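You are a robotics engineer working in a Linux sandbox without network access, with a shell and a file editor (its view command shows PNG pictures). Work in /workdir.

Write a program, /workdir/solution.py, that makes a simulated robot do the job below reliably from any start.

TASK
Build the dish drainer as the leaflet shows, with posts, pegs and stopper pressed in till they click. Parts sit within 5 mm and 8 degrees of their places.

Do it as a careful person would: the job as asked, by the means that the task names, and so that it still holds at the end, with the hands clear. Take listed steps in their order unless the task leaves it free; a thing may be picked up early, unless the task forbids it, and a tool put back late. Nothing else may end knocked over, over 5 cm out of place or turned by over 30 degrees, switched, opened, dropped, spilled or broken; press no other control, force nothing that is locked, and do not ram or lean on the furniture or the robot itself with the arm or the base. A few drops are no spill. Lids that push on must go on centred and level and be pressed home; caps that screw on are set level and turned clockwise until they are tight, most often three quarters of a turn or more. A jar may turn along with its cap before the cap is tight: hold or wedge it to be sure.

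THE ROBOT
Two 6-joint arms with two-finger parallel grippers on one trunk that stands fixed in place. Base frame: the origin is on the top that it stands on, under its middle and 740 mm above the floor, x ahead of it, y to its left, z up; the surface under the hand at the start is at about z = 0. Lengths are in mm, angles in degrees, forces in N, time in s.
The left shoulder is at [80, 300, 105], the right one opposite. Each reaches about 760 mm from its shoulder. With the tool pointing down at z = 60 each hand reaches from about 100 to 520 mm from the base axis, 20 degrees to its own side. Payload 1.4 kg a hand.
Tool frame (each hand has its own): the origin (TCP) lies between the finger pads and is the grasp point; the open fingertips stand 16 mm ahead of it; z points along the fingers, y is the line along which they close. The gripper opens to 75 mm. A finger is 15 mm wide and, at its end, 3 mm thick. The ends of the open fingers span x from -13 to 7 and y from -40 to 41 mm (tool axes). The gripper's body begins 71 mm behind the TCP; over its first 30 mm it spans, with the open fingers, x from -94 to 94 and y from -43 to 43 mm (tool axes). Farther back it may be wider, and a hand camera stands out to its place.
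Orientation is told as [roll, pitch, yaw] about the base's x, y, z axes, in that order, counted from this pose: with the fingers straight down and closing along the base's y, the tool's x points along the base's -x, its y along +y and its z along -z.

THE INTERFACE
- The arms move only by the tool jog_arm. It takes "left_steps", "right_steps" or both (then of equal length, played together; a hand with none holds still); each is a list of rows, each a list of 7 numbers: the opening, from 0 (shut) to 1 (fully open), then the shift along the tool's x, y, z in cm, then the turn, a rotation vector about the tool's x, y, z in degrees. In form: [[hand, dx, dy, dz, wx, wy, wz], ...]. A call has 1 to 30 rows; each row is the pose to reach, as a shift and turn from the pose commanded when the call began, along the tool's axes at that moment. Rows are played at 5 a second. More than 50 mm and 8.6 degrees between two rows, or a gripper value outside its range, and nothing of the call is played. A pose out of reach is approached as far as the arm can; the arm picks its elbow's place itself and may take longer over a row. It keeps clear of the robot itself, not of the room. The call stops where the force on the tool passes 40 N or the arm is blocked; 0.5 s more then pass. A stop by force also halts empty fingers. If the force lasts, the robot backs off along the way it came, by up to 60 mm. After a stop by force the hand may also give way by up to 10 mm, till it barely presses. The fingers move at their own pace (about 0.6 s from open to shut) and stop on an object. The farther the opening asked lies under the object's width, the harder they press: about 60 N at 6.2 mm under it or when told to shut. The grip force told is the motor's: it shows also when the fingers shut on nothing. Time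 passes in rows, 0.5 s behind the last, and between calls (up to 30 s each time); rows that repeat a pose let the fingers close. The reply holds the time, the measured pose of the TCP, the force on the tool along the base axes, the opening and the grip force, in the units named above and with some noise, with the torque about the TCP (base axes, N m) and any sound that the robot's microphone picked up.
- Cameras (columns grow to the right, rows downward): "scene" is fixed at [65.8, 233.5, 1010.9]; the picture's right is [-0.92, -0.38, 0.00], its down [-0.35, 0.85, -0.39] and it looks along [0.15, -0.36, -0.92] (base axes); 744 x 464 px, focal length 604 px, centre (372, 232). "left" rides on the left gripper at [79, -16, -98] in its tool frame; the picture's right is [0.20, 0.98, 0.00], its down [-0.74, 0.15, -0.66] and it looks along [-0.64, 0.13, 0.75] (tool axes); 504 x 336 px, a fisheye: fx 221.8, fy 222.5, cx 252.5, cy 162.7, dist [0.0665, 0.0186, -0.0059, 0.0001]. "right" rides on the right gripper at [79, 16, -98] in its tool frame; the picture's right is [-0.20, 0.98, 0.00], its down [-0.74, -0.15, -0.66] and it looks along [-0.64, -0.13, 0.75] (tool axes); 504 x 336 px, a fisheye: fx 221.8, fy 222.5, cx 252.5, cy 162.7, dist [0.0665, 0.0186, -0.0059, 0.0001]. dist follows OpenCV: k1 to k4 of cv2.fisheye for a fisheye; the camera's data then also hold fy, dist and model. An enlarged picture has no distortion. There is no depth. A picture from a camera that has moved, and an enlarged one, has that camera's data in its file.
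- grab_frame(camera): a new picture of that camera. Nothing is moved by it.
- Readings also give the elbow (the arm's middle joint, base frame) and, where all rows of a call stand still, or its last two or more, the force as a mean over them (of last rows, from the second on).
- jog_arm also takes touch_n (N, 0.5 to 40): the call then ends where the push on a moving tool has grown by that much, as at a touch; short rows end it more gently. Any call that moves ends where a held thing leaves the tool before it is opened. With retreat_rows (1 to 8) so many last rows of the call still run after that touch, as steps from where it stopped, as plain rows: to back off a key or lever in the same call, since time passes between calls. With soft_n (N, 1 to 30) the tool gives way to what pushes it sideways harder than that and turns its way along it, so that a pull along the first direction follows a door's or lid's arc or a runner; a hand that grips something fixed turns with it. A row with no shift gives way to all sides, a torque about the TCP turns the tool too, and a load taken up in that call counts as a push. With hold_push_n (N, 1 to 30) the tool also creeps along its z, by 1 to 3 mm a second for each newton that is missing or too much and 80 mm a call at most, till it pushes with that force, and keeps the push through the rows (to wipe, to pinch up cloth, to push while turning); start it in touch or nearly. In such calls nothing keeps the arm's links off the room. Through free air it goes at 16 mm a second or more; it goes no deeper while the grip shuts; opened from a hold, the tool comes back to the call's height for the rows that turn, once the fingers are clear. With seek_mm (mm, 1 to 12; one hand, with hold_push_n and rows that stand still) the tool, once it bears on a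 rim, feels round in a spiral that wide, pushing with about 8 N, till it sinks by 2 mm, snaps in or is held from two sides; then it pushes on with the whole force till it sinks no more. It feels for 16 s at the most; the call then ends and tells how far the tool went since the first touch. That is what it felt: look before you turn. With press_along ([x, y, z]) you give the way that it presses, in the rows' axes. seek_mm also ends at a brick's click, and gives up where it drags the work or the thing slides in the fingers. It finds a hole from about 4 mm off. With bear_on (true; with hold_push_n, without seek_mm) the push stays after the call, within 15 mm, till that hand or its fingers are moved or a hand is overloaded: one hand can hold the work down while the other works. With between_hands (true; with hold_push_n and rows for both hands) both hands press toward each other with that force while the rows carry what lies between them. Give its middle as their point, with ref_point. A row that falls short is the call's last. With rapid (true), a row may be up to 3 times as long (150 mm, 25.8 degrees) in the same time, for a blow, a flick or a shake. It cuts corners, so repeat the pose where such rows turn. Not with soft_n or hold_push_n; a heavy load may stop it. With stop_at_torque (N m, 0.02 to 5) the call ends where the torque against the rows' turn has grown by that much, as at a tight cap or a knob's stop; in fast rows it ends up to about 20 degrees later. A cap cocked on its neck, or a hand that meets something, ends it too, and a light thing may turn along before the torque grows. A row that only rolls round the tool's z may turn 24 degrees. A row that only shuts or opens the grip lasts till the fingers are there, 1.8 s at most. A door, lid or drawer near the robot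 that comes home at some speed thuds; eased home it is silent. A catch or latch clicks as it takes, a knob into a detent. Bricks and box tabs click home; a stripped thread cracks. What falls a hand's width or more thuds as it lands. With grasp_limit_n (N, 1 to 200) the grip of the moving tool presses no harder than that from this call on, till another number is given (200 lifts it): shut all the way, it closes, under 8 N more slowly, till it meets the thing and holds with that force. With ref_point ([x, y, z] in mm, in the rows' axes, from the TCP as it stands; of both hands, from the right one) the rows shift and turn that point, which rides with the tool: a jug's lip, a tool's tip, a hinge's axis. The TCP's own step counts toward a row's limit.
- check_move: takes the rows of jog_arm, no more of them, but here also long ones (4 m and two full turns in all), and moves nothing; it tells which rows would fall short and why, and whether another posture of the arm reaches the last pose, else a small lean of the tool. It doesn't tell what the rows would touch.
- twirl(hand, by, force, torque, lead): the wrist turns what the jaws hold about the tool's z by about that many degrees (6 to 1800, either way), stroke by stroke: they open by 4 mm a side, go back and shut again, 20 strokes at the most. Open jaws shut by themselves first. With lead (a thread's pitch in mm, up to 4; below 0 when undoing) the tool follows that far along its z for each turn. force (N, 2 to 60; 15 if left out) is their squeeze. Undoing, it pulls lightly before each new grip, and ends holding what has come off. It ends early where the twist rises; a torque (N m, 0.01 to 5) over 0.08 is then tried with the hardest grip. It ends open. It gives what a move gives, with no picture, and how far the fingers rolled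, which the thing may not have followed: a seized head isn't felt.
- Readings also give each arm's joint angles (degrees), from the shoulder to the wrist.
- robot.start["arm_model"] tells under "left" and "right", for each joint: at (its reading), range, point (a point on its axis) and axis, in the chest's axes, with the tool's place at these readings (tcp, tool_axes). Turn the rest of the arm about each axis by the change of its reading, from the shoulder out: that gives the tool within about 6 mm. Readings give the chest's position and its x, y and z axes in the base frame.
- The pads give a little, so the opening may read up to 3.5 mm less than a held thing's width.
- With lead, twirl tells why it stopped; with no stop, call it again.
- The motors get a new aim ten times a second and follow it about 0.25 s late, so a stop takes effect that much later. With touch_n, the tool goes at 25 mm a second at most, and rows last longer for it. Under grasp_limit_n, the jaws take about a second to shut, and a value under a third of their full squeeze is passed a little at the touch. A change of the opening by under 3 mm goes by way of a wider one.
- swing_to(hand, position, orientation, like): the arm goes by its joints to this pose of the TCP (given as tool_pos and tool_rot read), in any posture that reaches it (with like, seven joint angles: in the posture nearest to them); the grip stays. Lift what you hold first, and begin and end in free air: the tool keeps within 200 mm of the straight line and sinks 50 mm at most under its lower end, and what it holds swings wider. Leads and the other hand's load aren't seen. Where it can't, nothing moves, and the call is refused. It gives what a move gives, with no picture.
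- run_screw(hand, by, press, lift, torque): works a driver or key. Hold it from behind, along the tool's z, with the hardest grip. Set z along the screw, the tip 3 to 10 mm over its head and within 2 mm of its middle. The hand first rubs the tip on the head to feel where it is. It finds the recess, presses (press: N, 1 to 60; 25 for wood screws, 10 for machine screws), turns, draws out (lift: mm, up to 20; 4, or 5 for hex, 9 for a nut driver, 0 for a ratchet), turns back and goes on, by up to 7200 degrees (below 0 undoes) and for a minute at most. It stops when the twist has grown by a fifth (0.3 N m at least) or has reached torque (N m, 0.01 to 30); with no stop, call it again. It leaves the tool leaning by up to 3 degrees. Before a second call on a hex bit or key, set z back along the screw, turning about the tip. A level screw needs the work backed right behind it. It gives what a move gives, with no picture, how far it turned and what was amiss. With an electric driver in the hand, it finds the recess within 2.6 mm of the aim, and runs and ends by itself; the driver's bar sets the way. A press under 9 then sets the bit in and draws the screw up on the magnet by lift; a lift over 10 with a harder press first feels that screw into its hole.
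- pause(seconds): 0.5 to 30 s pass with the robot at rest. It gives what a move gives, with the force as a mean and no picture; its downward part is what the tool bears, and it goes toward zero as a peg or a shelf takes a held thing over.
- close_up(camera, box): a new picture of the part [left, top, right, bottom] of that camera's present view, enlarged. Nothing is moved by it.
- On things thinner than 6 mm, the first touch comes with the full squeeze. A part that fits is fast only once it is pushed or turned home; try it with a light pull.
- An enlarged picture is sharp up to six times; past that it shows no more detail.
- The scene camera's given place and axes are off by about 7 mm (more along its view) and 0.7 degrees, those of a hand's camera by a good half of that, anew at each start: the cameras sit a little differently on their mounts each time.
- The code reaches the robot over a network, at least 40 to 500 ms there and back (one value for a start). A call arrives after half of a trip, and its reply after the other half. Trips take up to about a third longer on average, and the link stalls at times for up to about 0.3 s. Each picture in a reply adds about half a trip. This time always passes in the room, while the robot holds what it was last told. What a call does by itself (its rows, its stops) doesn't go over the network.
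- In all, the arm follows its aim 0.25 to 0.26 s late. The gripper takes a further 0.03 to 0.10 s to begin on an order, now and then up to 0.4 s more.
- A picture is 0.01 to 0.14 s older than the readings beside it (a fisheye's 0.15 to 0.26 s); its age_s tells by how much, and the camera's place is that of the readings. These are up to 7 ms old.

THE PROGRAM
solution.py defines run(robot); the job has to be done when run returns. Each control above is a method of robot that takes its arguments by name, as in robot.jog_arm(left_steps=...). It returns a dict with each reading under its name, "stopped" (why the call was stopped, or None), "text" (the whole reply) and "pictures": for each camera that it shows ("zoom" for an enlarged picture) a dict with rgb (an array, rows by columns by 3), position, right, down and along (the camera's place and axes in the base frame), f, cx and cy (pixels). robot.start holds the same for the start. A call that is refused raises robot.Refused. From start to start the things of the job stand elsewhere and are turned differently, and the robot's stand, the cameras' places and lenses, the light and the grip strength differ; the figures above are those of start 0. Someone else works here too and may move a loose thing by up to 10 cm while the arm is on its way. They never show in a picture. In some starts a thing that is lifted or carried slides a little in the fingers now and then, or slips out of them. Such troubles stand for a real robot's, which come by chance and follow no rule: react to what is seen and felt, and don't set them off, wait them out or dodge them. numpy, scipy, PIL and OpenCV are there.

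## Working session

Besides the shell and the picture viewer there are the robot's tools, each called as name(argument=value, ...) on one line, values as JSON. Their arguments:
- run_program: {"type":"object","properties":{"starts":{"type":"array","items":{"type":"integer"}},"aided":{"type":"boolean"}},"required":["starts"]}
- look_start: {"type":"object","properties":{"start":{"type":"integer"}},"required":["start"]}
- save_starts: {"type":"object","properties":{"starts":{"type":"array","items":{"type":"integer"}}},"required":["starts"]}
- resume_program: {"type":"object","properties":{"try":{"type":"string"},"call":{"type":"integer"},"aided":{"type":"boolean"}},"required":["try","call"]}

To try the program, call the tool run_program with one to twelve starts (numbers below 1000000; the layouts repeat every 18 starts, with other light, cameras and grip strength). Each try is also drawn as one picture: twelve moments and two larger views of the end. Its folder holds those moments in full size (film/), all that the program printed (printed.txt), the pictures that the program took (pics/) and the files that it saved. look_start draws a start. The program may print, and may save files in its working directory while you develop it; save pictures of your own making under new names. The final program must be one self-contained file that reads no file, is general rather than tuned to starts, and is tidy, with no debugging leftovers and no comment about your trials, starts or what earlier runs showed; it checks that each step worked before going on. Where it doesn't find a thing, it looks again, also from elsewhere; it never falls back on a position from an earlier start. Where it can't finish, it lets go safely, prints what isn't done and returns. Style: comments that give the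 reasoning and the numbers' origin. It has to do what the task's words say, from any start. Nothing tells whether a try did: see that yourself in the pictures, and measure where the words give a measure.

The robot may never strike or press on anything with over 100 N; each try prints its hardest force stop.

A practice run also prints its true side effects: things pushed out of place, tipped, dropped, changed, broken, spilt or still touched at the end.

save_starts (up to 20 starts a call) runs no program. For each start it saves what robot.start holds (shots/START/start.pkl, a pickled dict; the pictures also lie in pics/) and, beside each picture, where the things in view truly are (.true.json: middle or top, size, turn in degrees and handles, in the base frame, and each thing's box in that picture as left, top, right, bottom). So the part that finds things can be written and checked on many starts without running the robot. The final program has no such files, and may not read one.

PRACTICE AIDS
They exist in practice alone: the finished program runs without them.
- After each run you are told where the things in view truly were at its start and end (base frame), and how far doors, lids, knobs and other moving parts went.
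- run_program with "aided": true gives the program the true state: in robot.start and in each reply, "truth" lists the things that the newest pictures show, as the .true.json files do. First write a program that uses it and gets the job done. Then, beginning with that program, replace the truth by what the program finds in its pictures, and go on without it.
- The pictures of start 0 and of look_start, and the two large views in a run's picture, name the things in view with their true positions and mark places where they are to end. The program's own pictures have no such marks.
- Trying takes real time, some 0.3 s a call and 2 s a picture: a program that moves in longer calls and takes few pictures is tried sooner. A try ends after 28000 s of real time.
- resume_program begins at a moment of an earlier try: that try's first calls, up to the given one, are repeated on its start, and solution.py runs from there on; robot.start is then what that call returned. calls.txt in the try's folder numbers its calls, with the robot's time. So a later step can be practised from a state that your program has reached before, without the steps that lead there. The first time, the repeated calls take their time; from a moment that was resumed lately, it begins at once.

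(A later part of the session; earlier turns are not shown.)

```bash
cd /workdir && cat tmp/lg.sh && sed -n 1,140p runs/036_start127/log.txt | cut -c1-220
```

```text
#!/bin/bash
# lg.sh RUN|RUN_startK FROM TO [see|all]
f=$(ls -d /workdir/runs/$1* | head -1)/log.txt
awk -v a=${2:-0} -v b=${3:-99999} '{n=substr($1,2)+0; if($1 !~ /^\[/ || (n>=a && n<=b)) print}' $f | if [ -z "$4" ]; then grep -v -e '   lag' -e '  try' -e '  route [0-9]' -e 'text {' -e '  see'; elif [ "$4" = see ]; then grep -v -e '   lag' -e '  try' -e '  route [0-9]'; else cat; fi | cut -c1-230
[0 2]   wall [array([ 100., -498.,    0.]), array([ 500., -498.,    0.])] 0.03484851558034013 []
[2 4]   route 1 0 40.0 [40. 40.] [188.87 169.62] 190 False
[3 6]   route 1 0 40.0 [40. 40.] [188.47 169.62] 189 False
[5 10]   route 1 0 34.7 [40.   34.69] [170.36 264.55] 265 False
[6 13]   route 1 0 40.0 [40. 40.] [170.57 169.62] 171 False
[8 17]   wall [array([ 100., -495.,    0.]), array([ 500., -495.,    0.])] 0.04219010411476602 [array([406.12, 304.79, 105.  ]), array([492.94, 305.09, 105.  ]), array([314.5 , 306.08, 105.  ])]
[8 20]   try tray [ 420. -102.    0.] -> [414.72 -98.41  13.4 ] 90 0.46 209
[8 21]   try tray [ 420. -102.    0.] -> [414.75 -98.74  12.99] -89 0.83 381
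[8 24]   try leaflet [ 540.02 -216.92    0.  ] -> [ 528.72 -121.57    6.87] 1 0.94 154
[8 25]   try leaflet [ 540.02 -136.92    0.  ] -> [ 528.81 -121.67    6.72] 1 0.95 154
[8 25]   try leaflet [540.02 -56.92   0.  ] -> [ 528.85 -121.69    6.64] 1 0.95 154
[8 26]   try leaflet [540.02  23.08   0.  ] -> [ 528.91 -121.74    6.51] 1 0.95 154
[8 29]   try holder [351. 198.   0.] -> [351.55 199.25   0.31] 0 0.83 197
[8 31]   try holder [351. 198.   0.] -> [351.45 199.22   1.19] -180 0.53 130
[8 35]   try rack [ 345. -324.    0.] -> [ 347.88 -333.98    1.68] -2 0.85 355
[8 38]   try long rail [198. -87.   0.] -> [197.89 -87.74  -0.33] 85 1.0 92
[8 41]   try long rail [105. -39.   0.] -> [102.79 -62.99   1.68] 86 0.81 75
[8 41]   try long rail [384.  93.   0.] -> [383.1   93.29  -0.02] -180 0.52 47
[8 41]   try long rail [387. 150.   0.] -> [388.86 150.58   0.05] 3 0.62 56
[8 42]   try short rail [387.  93.   0.] -> [387.38  93.24  -0.65] 0 1.0 62
[8 43]   try short rail [105. -36.   0.] -> [106.25 -19.55  -0.32] 86 0.86 54
[8 44]   try short rail [330. 147.   0.] -> [329.11 148.02  -0.67] 3 1.0 63
[8 44]   try cup [ 141.4  -403.11    0.  ] -> [ 141.93 -403.46    0.51] -13 0.55 27
[8 45]   try cup [ 141.4  -403.11    0.  ] -> [ 140.09 -400.67   -1.24] 73 0.83 40
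[8 45]   try cup [ 141.4  -403.11    0.  ] -> [ 139.74 -399.6    -0.81] 82 0.76 38
[8 46]   try cup [ 141.4  -403.11    0.  ] -> [ 139.8  -401.19   -0.48] 153 0.51 24
[8 47]   try cup [ 568.29 -400.94    0.  ] -> [ 569.05 -401.35    0.29] 62 0.6 27
[8 47]   try cup [ 568.29 -400.94    0.  ] -> [ 567.43 -398.75   -0.33] 136 0.68 30
[8 48]   try cup [ 568.29 -400.94    0.  ] -> [ 567.42 -398.97   -0.46] 145 0.8 35
[8 48]   try cup [ 568.33 -401.27    0.  ] -> [ 569.22 -401.55    0.32] 63 0.59 26
[8 49]   try cup [ 568.33 -401.27    0.  ] -> [ 567.56 -399.06   -0.31] 135 0.68 30
[8 49]   try cup [ 568.33 -401.27    0.  ] -> [ 567.47 -399.32   -0.44] 145 0.77 34
[8 50]   try stopper [418.4  242.94   0.  ] -> [419.98 243.39   0.08] 0 0.75 12
[8 50]   try stopper [227.5  325.14   0.  ] -> [233.01 329.4    0.51] 0 0.5 8
[8 51]   try stopper [ 290.37 -400.13    0.  ] -> [ 288.32 -388.86   -2.16] 0 0.61 11
[8 52]  look at [102.79 -62.99   8.68] ['long rail']
[8 52]   route 1 0 29.2 [29.16 40.  ] [168.16 195.68] 196 False
[9 58]    lag [ 0.31 -0.23  0.11  0.3   0.32  0.37] [-1.  1. -1. -1.  1. -1.] band [0.12 0.2  0.25 0.4  0.38 0.6 ] bias [0. 0. 0. 0. 0. 0.] [-2.2  1.5 -1.4]
[10 62]   see left rack 0.52 183 [  6.86 -14.5   15.57  -1.82  -1.64  -1.  ] [ 355.93 -335.49    0.  ] True
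[10 62]   see left long rail 1.0 114 [-1.02 -1.81 -0.68  0.02  0.04 -0.15] [201.64 -88.36   0.01] True
[10 62]   see left cup 0.67 38 [ 0.15 -0.65 -1.41 -0.15 -0.33  1.63] [ 142.78 -401.35   -0.03] True
[10 66]   try long rail [105. -78.   0.] -> [104.41 -81.17   0.42] 86 1.0 134
[10 69]   route 1 0 29.6 [39.22 29.73] [196.05 202.01] 202 False
[11 72]    lag [ 0.14  0.56 -0.84  0.37 -0.27  0.13] [ 1. -1.  1.  1. -1.  1.] band [0.06 0.15 0.23 0.34 0.44 0.53] bias [ 0.11 -0.08  0.04  0.1   0.11  0.13] [ 1.9 -0.8  1.9]
[12 75]   see left holder 0.91 258 [-5.77 -1.58 -1.65  0.4   0.37 -0.09] [361.07 189.55  -0.04] True
[12 75]   see left short rail 1.0 85 [ 0.23  0.25 -0.52  0.07  0.08  0.16] [391.71  86.76  -0.04] True
[12 75]   see left short rail 1.0 91 [-0.11 -0.18 -0.3   0.01  0.03  0.04] [333.21 140.86  -0.03] True
[12 75]   see left stopper 0.91 20 [ 0.16 -0.16  0.02  0.01 -0.   -0.  ] [424.03 236.49   0.  ] True
[12 75]   route 2 0 28.2 [31.21 40.  ] [267.07 206.97] 267 False
[13 78]    lag [-0.23  0.09  0.11  0.37 -0.16 -0.19] [ 1.  1. -1. -1. -1.  1.] band [0.12 0.2  0.25 0.4  0.38 0.6 ] bias [0. 0. 0. 0. 0. 0.] [-1.2  0.3 -1.6]
[14 80]   see right tray 0.75 435 [ 2.51 10.45  1.45  2.84 -1.53  1.53] [ 414.09 -107.27    0.  ] True
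[14 80]   see right rack 0.76 148 [-0.09  0.29  0.39 -0.09 -0.05 -0.02] [ 356.26 -342.15    0.07] True
[14 80]   see right long rail 1.0 80 [ 0.33 -0.22 -0.47 -0.08  0.   -0.04] [200.74 -94.7   -0.03] True
[14 80]   see right cup 0.87 47 [-0.49 -0.29  0.04 -0.01 -0.02 -0.88] [ 142.4  -407.11   -0.03] True
[14 80]   see right cup 1.0 11 [-0.59  0.35  0.26  0.01  0.04  0.08] [ 569.6  -407.81    0.01] True
[15 91] PLAN stopper left 28.4 [ 0.  0. 42.] [ 0.67  0.   -0.74] [423.28 235.52   0.  ] [ 0. -0.  1.] 8 
[16 94]  near 2.4 3.2
[16 94]   route 2 0 16.8 [26.79 16.83] [201.57 108.33] 202 False
[17 97]    lag [-0.04 -0.12  0.19 -0.12 -0.22 -0.05] [-1.  1.  1. -1. -1. -1.] band [0.08 0.04 0.11 0.41 0.5  0.55] bias [ 0.16  0.12 -0.16  0.23  0.02  0.17] [-1.4  0.   0.3]
[18 100]   see left stopper 0.0 0 [0. 0. 0. 0. 0. 0.] [423.28 235.52   0.  ] False
[18 100]   route 1 0 3.2 [16.54  3.25] [108.09  64.3 ] 108 False
[19 102]    lag [ 0.06 -0.12  0.13  0.06  0.08  0.39] [-0.  1.  1. -1. -1. -1.] band [0.09 0.03 0.15 0.44 0.54 0.56] bias [ 0.14  0.07 -0.1   0.19 -0.06  0.15] [-3.1  2.8  0.1]
[20 105]   see left holder 0.79 466 [ 0.5  -3.61 -1.    0.09  0.12  0.28] [360.02 188.26  -0.09] True
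[20 105]   see left stopper 0.0 0 [0. 0. 0. 0. 0. 0.] [422.45 235.16  -0.  ] False
[20 105] TROUBLE not where it was: stopper
[20 105] MARK trouble
[26 112]   route 1 0 27.7 [27.69 40.  ] [190.56 264.55] 265 False
[27 115]   route 1 0 40.0 [40. 40.] [209.46 169.62] 209 False
[29 120]   route 1 0 30.8 [40.   30.82] [169.94 264.55] 265 False
[30 123]   route 1 0 40.0 [40. 40.] [264.98 264.55] 265 False
[32 128]   see scene tray 0.85 390 [-0.11 -0.03  0.23  0.05  0.01  0.01] [ 412.91 -107.42    0.  ] True
[32 128]   see scene holder 0.85 202 [ 0.06  0.04 -0.2  -0.01 -0.01 -0.01] [360.01 188.2   -0.1 ] True
[32 128]   see scene rack 0.88 361 [-0.03 -0.03  0.1   0.    0.06 -0.01] [ 355.12 -342.46    0.14] True
[32 128]   see scene long rail 1.0 92 [-0.05 -0.01 -0.03 -0.   -0.01 -0.01] [200.   -94.73  -0.05] True
[32 128]   see scene long rail 1.0 92 [-0.23 -0.3  -0.17 -0.   -0.   -0.05] [104.   -85.8    0.03] True
[32 129]   see scene short rail 1.0 62 [-0.04 -0.04 -0.05 -0.    0.01 -0.01] [390.04  85.62  -0.04] True
[32 129]   see scene short rail 1.0 63 [ 0.01  0.03 -0.05 -0.01  0.01  0.01] [331.67 140.17  -0.05] True
[32 129]   see scene cup 0.8 39 [ 0.08  0.06 -0.1  -0.01 -0.01  0.13] [ 141.59 -407.21   -0.01] True
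[32 129]   see scene cup 0.77 33 [ 0.09 -0.12 -0.05  0.   -0.02 -0.23] [ 568.96 -407.64    0.01] True
[32 132]   lead stopper [422.34 234.97  38.  ] [ 0.  0. -1.] 1.0 [(0.75, 16)] True (np.float64(0.75), np.False_)
[32 132]   lead stopper [422.5  235.53   0.  ] [0. 0. 1.] 1.0 [(0.69, 16)] True (np.float64(0.6875), np.False_)
[32 133]   lead stopper [422.61 234.94  38.  ] [-0. -0. -1.] 1.0 [(0.69, 16)] True (np.float64(0.6875), np.False_)
[32 133]   lead stopper [418.28 234.87  14.29] [-0.02 -0.02  1.  ] 0.85 [(0.81, 16)] False False
[32 133]   lead stopper [416.11 234.59  51.8 ] [ 0.07 -0.02 -1.  ] 0.85 [(0.8, 15)] False False
[32 133]   lead stopper [416.13 233.56  51.77] [ 0.07  0.05 -1.  ] 0.85 [(0.87, 15)] False False
[32 133]  look at [422.34 234.97  20.64] ['stopper']
[32 133]   route 1 0 28.1 [40.   28.06] [263.23 164.52] 263 False
[33 137]    lag [-0.22  0.15 -0.43 -0.11 -0.16 -0.36] [-1.  1.  1. -1.  1.  1.] band [0.09 0.03 0.18 0.43 0.53 0.48] bias [ 0.14  0.03 -0.05  0.21 -0.03  0.29] [-1.   1.1  0.7]
[35 141]   see left tray 0.7 278 [-1.59 -1.79 -2.69 -0.32  0.32  0.06] [ 412.94 -107.29    0.02] True
[35 141]   see left holder 0.88 252 [-0.23 -0.61 -0.1  -0.02  0.16  0.08] [360.16 188.23  -0.1 ] True
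[35 141]   see left short rail 1.0 56 [-0.04  0.1  -0.2   0.    0.04  0.02] [390.13  85.57  -0.1 ] True
[35 141]   see left short rail 1.0 25 [ 0.05 -0.02 -0.03  0.    0.02  0.02] [331.81 140.11  -0.06] True
[35 143]   lead stopper [422.63 235.    38.  ] [ 0.  0. -1.] 1.0 [(0.0, 28), (0.69, 16)] True []
[35 144]   lead stopper [422.56 235.54   0.  ] [0. 0. 1.] 1.0 [(0.0, 27), (0.75, 16)] True []
[35 144]   lead stopper [422.86 234.91  38.  ] [-0. -0. -1.] 1.0 [(0.0, 27), (0.73, 15)] True []
[35 145]  look at [363. 168.  10.] ['stopper']
[35 145]   route 1 0 28.0 [31.4 40. ] [265.27 153.03] 274 False
[36 152]    lag [ 0.11  0.12 -0.27 -0.01  0.16  0.18] [ 1.  1. -1. -1. -1. -1.] band [0.07 0.22 0.23 0.33 0.41 0.56] bias [-0.08  0.03  0.04  0.13 -0.06 -0.07] [-4.  -2.9 -1.8]
[37 156]   see right holder 0.96 349 [ 0.81  3.73  1.53  0.85  0.51 -0.06] [359.91 188.23  -0.06] True
[37 156]   see right long rail 1.0 58 [-0.5   0.26  0.77 -0.02  0.13 -0.01] [199.75 -94.68  -0.02] True
[37 156]   see right long rail 1.0 51 [-0.34 -0.09  0.4   0.04 -0.    0.06] [103.87 -85.68   0.08] True
[37 156]   see right short rail 1.0 88 [ 0.21 -0.19 -0.34 -0.01  0.01 -0.04] [390.31  85.67  -0.22] True
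[37 156]   see right short rail 1.0 80 [ 0.02 -0.03 -0.07 -0.04  0.    0.  ] [331.85 140.32  -0.08] True
[37 160]   lead stopper [423.2  235.36   0.  ] [0. 0. 1.] 1.0 [(0.89, 27), (0.86, 14)] True (np.float64(1.023015873015873), True)
[37 161]   lead stopper [423.22 236.67   0.25] [-0.   -0.05  1.  ] 0.85 [(0.92, 25), (0.79, 14)] True (np.float64(0.8749285714285714), True)
[37 161]   lead stopper [241.24 297.3   13.06] [-0.66  0.73 -0.15] 1.0 [(0.29, 24), (0.0, 15)] True False
[37 161]   lead stopper [254.54 275.51  29.89] [-0.66  0.72 -0.22] 0.85 [(0.6, 20), (0.0, 18)] False False
[37 161]   lead stopper [425.02 209.31  21.18] [-0.03 -0.07  1.  ] 0.85 [(0.52, 27), (0.0, 17)] True (np.float64(0.22037037037037036), np.False_)
[37 161]   lead stopper [426.27 207.57  59.97] [-0.09  0.09 -0.99] 0.85 [(0.47, 30), (0.0, 18)] True (np.float64(0.19833333333333333), np.False_)
[37 163] PLAN stopper left 43.2 [ 0.  0. 46.] [ 0.  0. -1.] [423.2  235.36   0.  ] [0. 0. 1.] 10 
[38 167]  near 3.0 11.7
[38 167]   route 1 0 40.0 [40. 40.] [152.86 169.62] 174 False
[39 171]   route 2 0 11.7 [29.84 11.7 ] [163.3  76. ] 163 False
[40 175]    lag [ 0.05  0.16  0.11 -0.48  0.32 -0.1 ] [-1.  1. -1.  1. -1. -1.] band [0.14 0.06 0.09 0.45 0.5  0.41] bias [ 0.07  0.08 -0.2   0.17 -0.09  0.17] [-3.8  1.6 -0.6]
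[41 178]   see left long rail 0.98 93 [ 0.29 -0.21 -0.86 -0.02 -0.12  0.07] [199.93 -94.52  -0.05] True
[41 178]   see left short rail 1.0 65 [-0.31  0.19 -0.39  0.03  0.11  0.06] [390.2   85.76  -0.22] True
[41 178]   see left short rail 1.0 70 [-0.07 -0.12 -0.1   0.04  0.02  0.  ] [331.77 140.4   -0.09] True
[41 178]   see left stopper 0.0 0 [ 0.  0.  0. -0.  0.  0.] [423.2  235.36   0.  ] False
[41 178] TROUBLE not where it was: stopper
[41 178] MARK trouble
[49 191]   route 2 0.0 19.3 [19.29 40.  ] [189.25 264.55] 279 False
[50 194]   route 2 0 38.2 [38.23 40.  ] [189.07 169.62] 189 False
[52 199]   route 1 0 30.5 [40.  30.5] [169.78 264.55] 265 False
[53 202]   route 1 0 40.0 [40. 40.] [264.17 264.55] 265 False
[55 206]   see scene tray 0.85 390 [-0.06  0.02  0.13  0.03  0.01  0.  ] [ 412.8  -107.21    0.05] True
[55 206]   see scene holder 0.84 199 [ 0.01  0.01 -0.11  0.   -0.01 -0.02] [360.17 188.63   0.02] True
[55 206]   see scene rack 0.89 362 [-0.   -0.02  0.05  0.01  0.04 -0.  ] [ 354.88 -342.27    0.17] True
[55 206]   see scene long rail 1.0 92 [-0.02  0.03 -0.02 -0.   -0.01 -0.01] [199.91 -94.52  -0.04] True
[55 206]   see scene long rail 1.0 92 [-0.05 -0.08 -0.01  0.   -0.01 -0.03] [103.89 -85.61   0.1 ] True
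[55 206]   see scene short rail 1.0 62 [-0.02 -0.02 -0.04 -0.    0.01 -0.01] [390.18  85.8   -0.22] True
[55 206]   see scene short rail 1.0 63 [-0.    0.02 -0.03 -0.    0.    0.  ] [331.76 140.44  -0.09] True
[55 207]   see scene cup 0.82 40 [ 0.04  0.03 -0.06 -0.   -0.01  0.11] [ 141.29 -406.9    -0.03] True
[55 207]   see scene cup 0.74 32 [ 0.05 -0.07 -0.03  0.   -0.01 -0.12] [ 568.7  -407.5     0.01] True
[55 210]   lead stopper [334.71 246.87  13.06] [ 0.99 -0.07 -0.15] 1.0 [(1.0, 18)] True (np.float64(1.0), np.False_)
[55 210]   lead stopper [331.61 245.89  25.79] [ 0.98 -0.07 -0.17] 0.85 [(1.0, 18)] False False
[55 210]   lead stopper [351.37 244.23   0.  ] [0. 0. 1.] 1.0 [(0.62, 16)] True (np.float64(0.625), np.False_)
[55 210]   lead stopper [343.14 244.63  38.  ] [-0.  0. -1.] 1.0 [(0.65, 17)] True (np.float64(0.6470588235294118), np.False_)
[55 210]   lead stopper [343.32 244.76  38.  ] [ 0. -0. -1.] 1.0 [(0.59, 17)] True (np.float64(0.5882352941176471), np.False_)
[55 210]   lead stopper [348.56 243.85  14.57] [ 0.15 -0.05  0.99] 0.85 [(0.71, 14)] False False
[55 210]  look at [351.84 245.59  10.49] ['stopper']
```

```bash
cd /workdir && cat src/a_base.py src/e_world.py
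```

```text
"""Builds the dish drainer in the leaflet's order: stopper, hoops, posts, pegs, cups, long rails, short rails.

Things are found by their colour and measured by fitting their edges to the pictures. For each part
the program picks the arm and grasp with the most room, aims the part at its seat by eye, lowers it,
and presses plugs till they click. Every step is checked by ear, eye or grip; after a failed one it
looks at the table again and goes on from what it sees. Lengths are in mm, poses are 4 x 4 matrices.
"""

import copy
import math
from functools import cache, cached_property

import numpy as np
import cv2
from scipy.linalg import block_diag
from scipy.spatial.distance import cdist
from scipy.spatial.transform import Rotation

# ---------------------------------------------------------------- rigid motions


def rot(vec):
    """Rotation matrix of a rotation vector in radians."""
    return cv2.Rodrigues(np.asarray(vec, float).reshape(3, 1))[0]


def rotvec(R):
    v = 0.5 * np.array([R[2, 1] - R[1, 2], R[0, 2] - R[2, 0], R[1, 0] - R[0, 1]])
    sine, cosine = math.sqrt(v @ v), 0.5 * (R[0, 0] + R[1, 1] + R[2, 2] - 1)
    if cosine < -0.9:  # near half a turn, v loses the axis
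        return Rotation.from_matrix(R[:3, :3]).as_rotvec()
    return v * math.atan2(sine, cosine) / max(sine, 1e-15)


def pose(p=(0, 0, 0), R=None):
    T = np.eye(4)
    T[:3, 3] = p
    if R is not None:
        T[:3, :3] = R
    return T


def inv(T):
    return pose(-T[:3, :3].T @ T[:3, 3], T[:3, :3].T)


def apply(T, pts):
    return np.asarray(pts, float) @ T[:3, :3].T + T[:3, 3]


def rz(deg):
    return rot([0, 0, math.radians(deg)])


def ry(deg):
    return rot([0, math.radians(deg), 0])


def rx(deg):
    return rot([math.radians(deg), 0, 0])


def flat(x, y, yaw=0.0, z=0.0):
    """Pose of an upright thing."""
    return pose([x, y, z], rz(yaw))


def yaw_of(T):
    return math.degrees(math.atan2(T[1, 0], T[0, 0]))


def unit(v):
    v = np.asarray(v, float)
    return v / np.maximum(np.linalg.norm(v, axis=-1, keepdims=True), 1e-9)


def gap(A, B):
    """Distance (mm) and angle (degrees) between two poses."""
    return (float(np.linalg.norm(A[:3, 3] - B[:3, 3])),
            math.degrees(np.linalg.norm(rotvec(A[:3, :3].T @ B[:3, :3]))))


def blend(A, B, s):
    R = A[:3, :3] @ rot(s * rotvec(A[:3, :3].T @ B[:3, :3]))
    return pose(A[:3, 3] + s * (B[:3, 3] - A[:3, 3]), R)


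def raised(T, dz):
    return pose([0, 0, dz]) @ T


DOWN = np.diag([-1.0, 1.0, -1.0])  # the tool's axes at roll = pitch = yaw = 0


def read_pose(reply, hand):
    R = Rotation.from_euler('xyz', reply[hand + '_tool_rot'], degrees=True).as_matrix()
    return pose(reply[hand + '_tool_pos'], R @ DOWN)


def tool_pose(p, yaw, lean=0.0):
    """Tool at p with its back towards heading `yaw`; `lean` swings the fingers that way."""
    return pose(p, rz(yaw) @ ry(-lean) @ DOWN)


# ---------------------------------------------------------------- what is known
# The joints' readings are off by degrees and the cameras by millimetres, while the holes leave
# about 2 mm. So one Kalman filter holds all unknowns (each arm's errors, the cameras' mounts,
# every thing's pose), and each picture corrects them together.

class Belief:
    def __init__(self):
        self.x, self.P = np.zeros(0), np.zeros((0, 0))

    def add(self, cov, mean=0.0):
        """New unknowns; returns their indices."""
        own = len(self.x) + np.arange(len(cov))
        self.x, self.P = np.r_[self.x, mean + np.zeros(len(cov))], block_diag(self.P, cov)
        return own

    def fade(self, own, keep, cov):
        """Keeps a share of what is known about these unknowns and adds doubt."""
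        self.x[own] *= keep
        self.P[own] *= np.reshape(keep, (-1, 1))
        self.P[:, own] *= keep
        self.P[np.ix_(own, own)] += cov

    def slope(self, model, used, x):
        """The pose that `model` gives for x, and how it moves with each of the unknowns used."""
        T, J = model(x), np.zeros((6, len(x)))
        for i in used:
            y = x.copy()
            y[i] += 1e-5
            J[:, i] = twist(T, model(y)) / 1e-5
        return T, J

    def update(self, model, used, fit):
        """Takes in a fit of the pose that `model` predicts; iterated, as first guesses are far off."""
        # Lens and shape models are good to about 0.15 mm and 0.05 degrees, however many edges match.
        thin = np.linalg.inv(np.eye(6) + fit.info @ spread(0.15, 0.05))
        info, pull, x = thin @ fit.info, thin @ fit.pull, self.x
        for _ in range(4):
            T, J = self.slope(model, used, x)
            gain = self.P @ J.T @ np.linalg.inv(np.eye(6) + info @ J @ self.P @ J.T)
            last, x = x, self.x + gain @ (pull - info @ (twist(fit.T, T) + J @ (self.x - x)))
            if np.abs(J @ (x - last) * [1, 1, 1, 200, 200, 200]).max() < 1.0:
                break
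        P = self.P - gain @ info @ J @ self.P
        self.x, self.P = x, (P + P.T) / 2


class Thing:
    """Sits at `local` in its parent's frame (the base frame without one), nudged by six unknowns."""

    def __init__(self, belief, kind, parent=None, local=None, cov=np.eye(6)):
        self.belief, self.kind = belief, kind
        self.own = belief.add(cov)
        self.parent, self.local = parent, local
        self.hint = 0.0, None  # while it is sought: how likely a place is, and the place
        self.last = None       # its pose when it was lost; from then on it may lie in any way
        self.leads, self.shots = [], []  # the poses in which it may lie, and the pictures that suggest them
        self.home = False      # it sits in its seat and needs nothing more
        self.given_up = False  # a whole search didn't find it

    def put(self, parent, local, cov):
        self.parent, self.local = parent, local
        self.belief.fade(self.own, 0.0, 0.0)
        self.loosen(cov)

    def loosen(self, cov):
        """Adds doubt. A round part's spin can't be seen and doesn't matter, so it is held still."""
        free = np.r_[np.ones(5), self.kind not in PLUGGED]
        self.belief.fade(self.own, 1.0, cov * np.outer(free, free))

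    def lose(self):
        self.last = self.pose()
        self.hint, self.leads, self.shots = (0.1, self.middle(self.last) * [1, 1, 0]), [], []
        self.parent, self.local, self.home = None, None, False

    def middle(self, T):
        return apply(T, np.vstack(self.shape.pieces)).mean(0)

    @property
    def shape(self):
        state = 'sunk ' if isinstance(self.parent, Thing) else ''
        if self.parent is None and self.known:
            state = 'laid ' if self.local[2, 2] > 0.7 else 'rolled ' if self.local[2, 1] > 0.7 else ''
        return SHAPES.get(state + self.kind, SHAPES[self.kind])

    @property
    def astray(self):
        return self.last is not None and self.kind in FALLEN

    @property
    def known(self):
        return self.local is not None and (not isinstance(self.parent, Thing) or self.parent.known)

    def relative(self, x=None):
        return nudged(self.local, (self.belief.x if x is None else x)[self.own])

    def pose(self, x=None):
        return self.relative(x) if self.parent is None else self.parent.pose(x) @ self.relative(x)

    def unknowns(self):
        return self.own if self.parent is None else np.r_[self.own, self.parent.unknowns()]


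def level(cov, T):
    """A covariance meant for an upright thing, for one that lies as T."""
    return moved_to(cov, pose(R=T[:3, :3].T))


class Arm:
    """An arm's readings and its errors. True angles = read angles + offset + sag + play + slack."""

    # Degrees, as hand pictures of the tray show them. Sag is per 100 mm of the hand's lever; play
    # counts against the last motion; slack is what is left over and changes with every move.
    OFFSET = [1.0, 1.0, 1.2, 2.0, 2.0, 2.0]
    SAG, SAG_DOUBT = [0, 0.05, 0.05, 0.8, 0.9, 0.2], [0.01, 0.15, 0.25, 0.4, 0.4, 0.3]
    PLAY, PLAY_DOUBT = [-0.13, 0, 0, -0.03, -0.08, -0.05], [0.06, 0.03, 0.03, 0.05, 0.05, 0.04]
    SLACK = [0.08, 0.04, 0.04, 0.07, 0.07, 0.09]

    def __init__(self, belief, name, start):
        self.belief, self.name, self.base = belief, name, BASES[name]
        self.side = np.sign(self.base[1])
        doubts = np.radians(self.OFFSET + self.SAG_DOUBT + self.PLAY_DOUBT + self.SLACK)
        self.own = belief.add(np.diag(doubts ** 2), np.radians([0] * 6 + self.SAG + self.PLAY + [0] * 6))
        self.way = np.zeros(6)  # -1 to 1: on which side each joint's play is taken up
        self.read = read_pose(start, name)
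        self.q = angles(self.base, self.read)
        self.lever = self.levers(self.q)
        self.opening = start[name + '_grip_width']
        mount = inv(self.read) @ View.placed(start['pictures'][name])
        self.camera = Thing(belief, 'camera', self, mount, spread(3.0, 0.4))
        self.held = None

    def levers(self, q):
        frames = links(self.base, q)
        weight_at = frames[6][..., :3, 3] - 120 * frames[6][..., :3, 2]
        return np.stack([np.cross(F[..., :3, axis], weight_at - F[..., :3, 3])[..., 2]
                         for F, (_, axis) in zip(frames, CHAIN)], -1) / -100

    def error(self, lever, way, x=None):
        offset, sag, play, slack = (self.belief.x if x is None else x)[self.own].reshape(4, 6)
        return offset + sag * lever + play * way + slack

    def true_angles(self, x=None):
        return self.q + self.error(self.lever, self.way, x)

    def reading_for(self, q, way=0.0):
        """What the joints read when they truly stand at q."""
        return q - self.error(self.levers(q - self.belief.x[self.own[:6]]), way)

    def pose(self, x=None):
        return links(self.base, self.true_angles(x))[6]

    def unknowns(self):
        return self.own

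    def pass_through(self, q):
        travel = np.degrees(np.abs(q - self.q))
        self.way = np.clip(self.way + np.degrees(q - self.q) / 0.15, -1, 1)
        keep = np.exp(-travel / 3)
        self.belief.fade(self.own[18:], keep, np.diag(np.radians(self.SLACK) ** 2 * (1 - keep ** 2)))
        # The offsets themselves differ a little from posture to posture.
        self.belief.fade(self.own[:6], 1.0, np.diag(np.radians(0.06) ** 2 * travel / 60))
        self.q = q

    def set_slack(self, degrees):
        """Starts the slack anew: wide while a touch may bend the arm, narrow afterwards."""
        self.belief.fade(self.own[18:], 0.0, np.diag(np.radians(degrees) ** 2))

    def absorb(self, read):
        self.read = read
        self.pass_through(angles(self.base, read))
        self.lever = self.levers(self.q)

    def balls(self, q, opening):
        """The hand's balls and the links' balls at true angles q."""
        frames = links(self.base, q)
        hand = carried(frames[6], np.vstack([finger_balls(opening), palm_balls(opening, self.side)]))
        return hand, np.concatenate([carried(frames[k], b) for k, b in LINK_BALLS.items()], -2)

    def load(self):
        """The held part's balls in the tool's frame."""
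        return carried(self.held.relative(), part_balls(self.held.kind)) if self.held else np.zeros((0, 4))

    def bulk(self, q, loaded=True):
        """The whole arm as a few big balls."""
        frames, half = links(self.base, q), self.opening / 2
        hand = [palm_balls(self.opening, self.side), [(-3, 0, 0, half + 16), (-15, 0, -32, half + 28)]]
        return np.concatenate([carried(frames[6], np.vstack(hand + [self.load()] * loaded))]
                              + [carried(frames[k], b) for k, b in LINK_BALLS.items()], -2)


class Shot:
    """A picture, its camera, and where the robot itself is in the way. Good until that camera moves."""

    def __init__(self, world, name, pic, whole=None):
        self.name, self.pic, self.view = name, pic, View(pic, whole and whole.view.gain)
        self.arm = world.arms.get(name)
        self.camera = self.arm.camera if self.arm else world.scene
        self.aim = inv(whole.view.given) @ self.view.given if whole else np.eye(4)
        mask = np.zeros((self.view.h, self.view.w), np.uint8)
        back = inv(self.pose())
        for arm in world.arms.values():
            hand, limbs = arm.balls(arm.true_angles(), arm.opening)
            if arm is self.arm:
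                fingers = Shape('black', finger_pieces(arm.opening) + [block(48, 75, -100, -62, at=(-42, 0))])
                for _, _, uv in silhouettes(self.view, fingers, back @ arm.pose()):
                    cv2.fillPoly(mask, [uv], 1, shift=4)
                    cv2.polylines(mask, [uv], True, 1, int(self.view.f[0] / 60), shift=4)
            balls = carried(back, limbs[:6] if arm is self.arm else np.vstack([hand, limbs]))
            balls = balls[balls[:, 2] > balls[:, 3]]
            far = balls[:, 2] if self.view.dist is None else np.linalg.norm(balls[:, :3], axis=1)
            radii = self.view.f[0] * (balls[:, 3] + 4) / far
            for uv, r in zip(np.clip(self.view.project(balls[:, :3]), -4000, 4000), radii):
                cv2.circle(mask, (int(uv[0]), int(uv[1])), int(r + 1), 1, -1)
        self.blocked = mask > 0

    def fill_from(self, earlier):
        """Fills in what the arms hide now from an earlier picture of the same fixed camera."""
        now, then = (np.minimum(cv2.distanceTransform((~s.blocked).astype(np.uint8), cv2.DIST_L2, 3), 30)
                     for s in (self, earlier))
        both = (now >= 30) & (then >= 30)
        old = earlier.view.rgb * self.view.rgb[both].mean(0) / earlier.view.rgb[both].mean(0)
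        share = cv2.blur((then > now).astype(np.float32), (5, 5))[..., None]
        rgb = np.clip(share * old + (1 - share) * self.view.rgb, 0, 255).astype(np.uint8)
        self.view, self.blocked = View({**self.pic, 'rgb': rgb}), self.blocked & earlier.blocked
        return self

    def frozen(self):
        """A copy that stays good after the camera has moved."""
        kept = copy.copy(self)
        kept.camera = Thing(Belief(), 'camera', None, self.camera.pose())
        return kept

    def pose(self, x=None):
        return self.camera.pose(x) @ self.aim

    def pixels(self, points):
        return self.view.project(apply(inv(self.pose()), points))

    def shows(self, points):
        """Which points lie in the picture, with no arm in front."""
        uv = self.pixels(points)
        ahead = apply(inv(self.pose()), points)[..., 2] > 10
        px = np.clip(uv, 0, [self.view.w - 1, self.view.h - 1]).astype(int)
        return ahead & self.view.inside(uv) & ~self.blocked[px[..., 1], px[..., 0]]

    def on_level(self, uv, z):
        """Where the rays through these pixels meet the height z."""
        C = self.pose()
        d = self.view.rays(uv) @ C[:3, :3].T
        return C[:3, 3] + d * ((z - C[2, 3]) / np.minimum(d[..., 2:], -0.05))


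KIT = {'tray': 1, 'leaflet': 1, 'holder': 1, 'rack': 1, 'long rail': 2, 'short rail': 2, 'cup': 2, 'stopper': 1,
       'hoop': 6, 'post': 4, 'peg': 2}


class World:
    def __init__(self, start):
        self.belief = Belief()
        self.arms = {name: Arm(self.belief, name, start) for name in BASES}
        self.scene = Thing(self.belief, 'camera', None, View.placed(start['pictures']['scene']), spread((6, 6, 9), 0.7))
        self.things = [Thing(self.belief, kind) for kind, count in KIT.items() for _ in range(count)]
        self.tray, self.leaflet, self.holder, self.rack = self.things[:4]
        for part, place in zip(self.all('post') + self.all('peg'), HOLDER_PLACES[1:]):
            part.put(self.holder, place, IN_HOLE[part.kind])
        for part, place in zip(self.all('hoop'), RACK_PLACES):
            part.put(self.rack, place, IN_HOLE[part.kind])
        # The jars and the wall are kept as rays of the scene camera, so that they follow its corrections.
        self.jar_rays, self.wall_rays = [], []

    def rays_to(self, points):
        return list(apply(inv(self.scene.pose()), np.reshape(points, (-1, 3))))

    def on_rays(self, rays, z):
        C = self.scene.pose()
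        return [C[:3, 3] + d * (z - C[2, 3]) / d[2] for d in np.reshape(rays, (-1, 3)) @ C[:3, :3].T]

    @property
    def jars(self):
        return self.on_rays(self.jar_rays, JAR_LID)

    @property
    def wall(self):
        """Two points on the foot of the wall that bounds the table on the right, if it was seen."""
        return self.on_rays(self.wall_rays, 0.0)

    def right_edge(self):
        return np.mean(self.wall, 0)[1] if self.wall else -740.0

    def all(self, kind):
        return [t for t in self.things if t.kind == kind]

    def known(self):
        return [t for t in self.things if t.known]

    def loose(self):
        """The things that stand on the table by themselves, or are to be sought there."""
        return [t for t in self.things if t.parent is None]

    def standing_in(self, thing):
        return [t for t in self.things if t.parent is thing]

    def other(self, arm):
        return next(a for a in self.arms.values() if a is not arm)

    def free_places(self, part):
        """The places in the tray, the rack or the holder that fit this part and are empty."""
        places = [(self.tray, seat) for kind, seat in SEATS if kind == part.kind]
        places += [(self.rack, seat) for seat in RACK_PLACES if part.kind == 'hoop']
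        places += [(self.holder, seat) for seat in HOLDER_PLACES if part.kind in PLUGGED]
        return [(board, seat) for board, seat in places if board.known and self.occupant(board, seat) is None]

    def occupant(self, board, seat):
        return next((t for t in self.standing_in(board) if gap(t.local, seat)[0] < 1), None)

    def done(self, seat):
        part = self.occupant(self.tray, seat)
        return part is not None and part.home

    def left_edge(self):
        """Where the neighbouring kit begins."""
        return min([jar[1] for jar in self.jars] + [570]) + 30

    def absorb(self, reply):
        for name, arm in self.arms.items():
            arm.absorb(read_pose(reply, name))
            arm.opening = reply[name + '_grip_width']

    def doubt(self, arm, q, thing):
        """By how many mm the thing's place would be unsure, seen from the hand in posture q."""
        lever = arm.levers(q)
        reading = q - arm.error(lever, 0.0)
        _, J = self.belief.slope(lambda x: inv(links(arm.base, reading + arm.error(lever, 0.0, x))[6]) @ thing.pose(x),
                                 np.union1d(arm.own, thing.unknowns()), self.belief.x)
        return math.sqrt(np.trace(J[:3] @ self.belief.P @ J[:3].T))

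    def hiding(self, shot, T, size, but=()):
        """Silhouettes of the things that may hide or border something of that size at camera-frame pose T."""
        back, layers = inv(shot.pose()), []
        for other in self.known():
            S = back @ other.pose()
            apart = math.acos(min(float(unit(S[:3, 3]) @ unit(T[:3, 3])), 1.0))
            reach = size / np.linalg.norm(T[:3, 3]) + extent(other.shape) / np.linalg.norm(S[:3, 3])
            if other not in but and other.kind != 'leaflet' and apart < reach:
                layers.append((other.shape.colour, silhouettes(shot.view, other.shape, S)))
        return layers

    def match(self, shot, thing, extra=0.0, along=(), cov=None):
        """Fits a thing, and the things `along` with it, near where it is believed to be."""
        prior = inv(shot.pose()) @ thing.pose()
        body = Body(thing.shape, *[(t.shape, inv(thing.pose()) @ t.pose()) for t in along])
        others = self.hiding(shot, prior, extent(thing.shape), [thing, *along])
        if cov is None:
            _, J = self.belief.slope(*self.model(shot, thing), self.belief.x)
            cov = J @ self.belief.P @ J.T + spread(0.2, 0.1) + extra
        return locate(shot.view, body, prior, cov, others, shot.blocked)

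    @staticmethod
    def model(shot, thing):
        return (lambda x: inv(shot.pose(x)) @ thing.pose(x)), np.union1d(shot.camera.unknowns(), thing.unknowns())

    def accept(self, shot, thing, fit):
        self.belief.update(*self.model(shot, thing), fit)

    def calibrate(self, shot):
        """The fingers' outline tells how the camera sits on the hand."""
        arm = shot.arm
        prior, J = self.belief.slope(*self.model(shot, arm), self.belief.x)
        below = np.zeros_like(shot.blocked)
        below[int(0.68 * shot.view.h):] = True  # there the fingers merge with the gripper's body
        fit = locate(shot.view, Body(Shape('black', finger_pieces(arm.opening))), prior,
                     J @ self.belief.P @ J.T, (), below)
        if fit.share > 0.5:
            self.accept(shot, arm, fit)
        return fit


def extent(shape):
    return max(float(np.linalg.norm(piece, axis=1).max()) for piece in shape.pieces)
```

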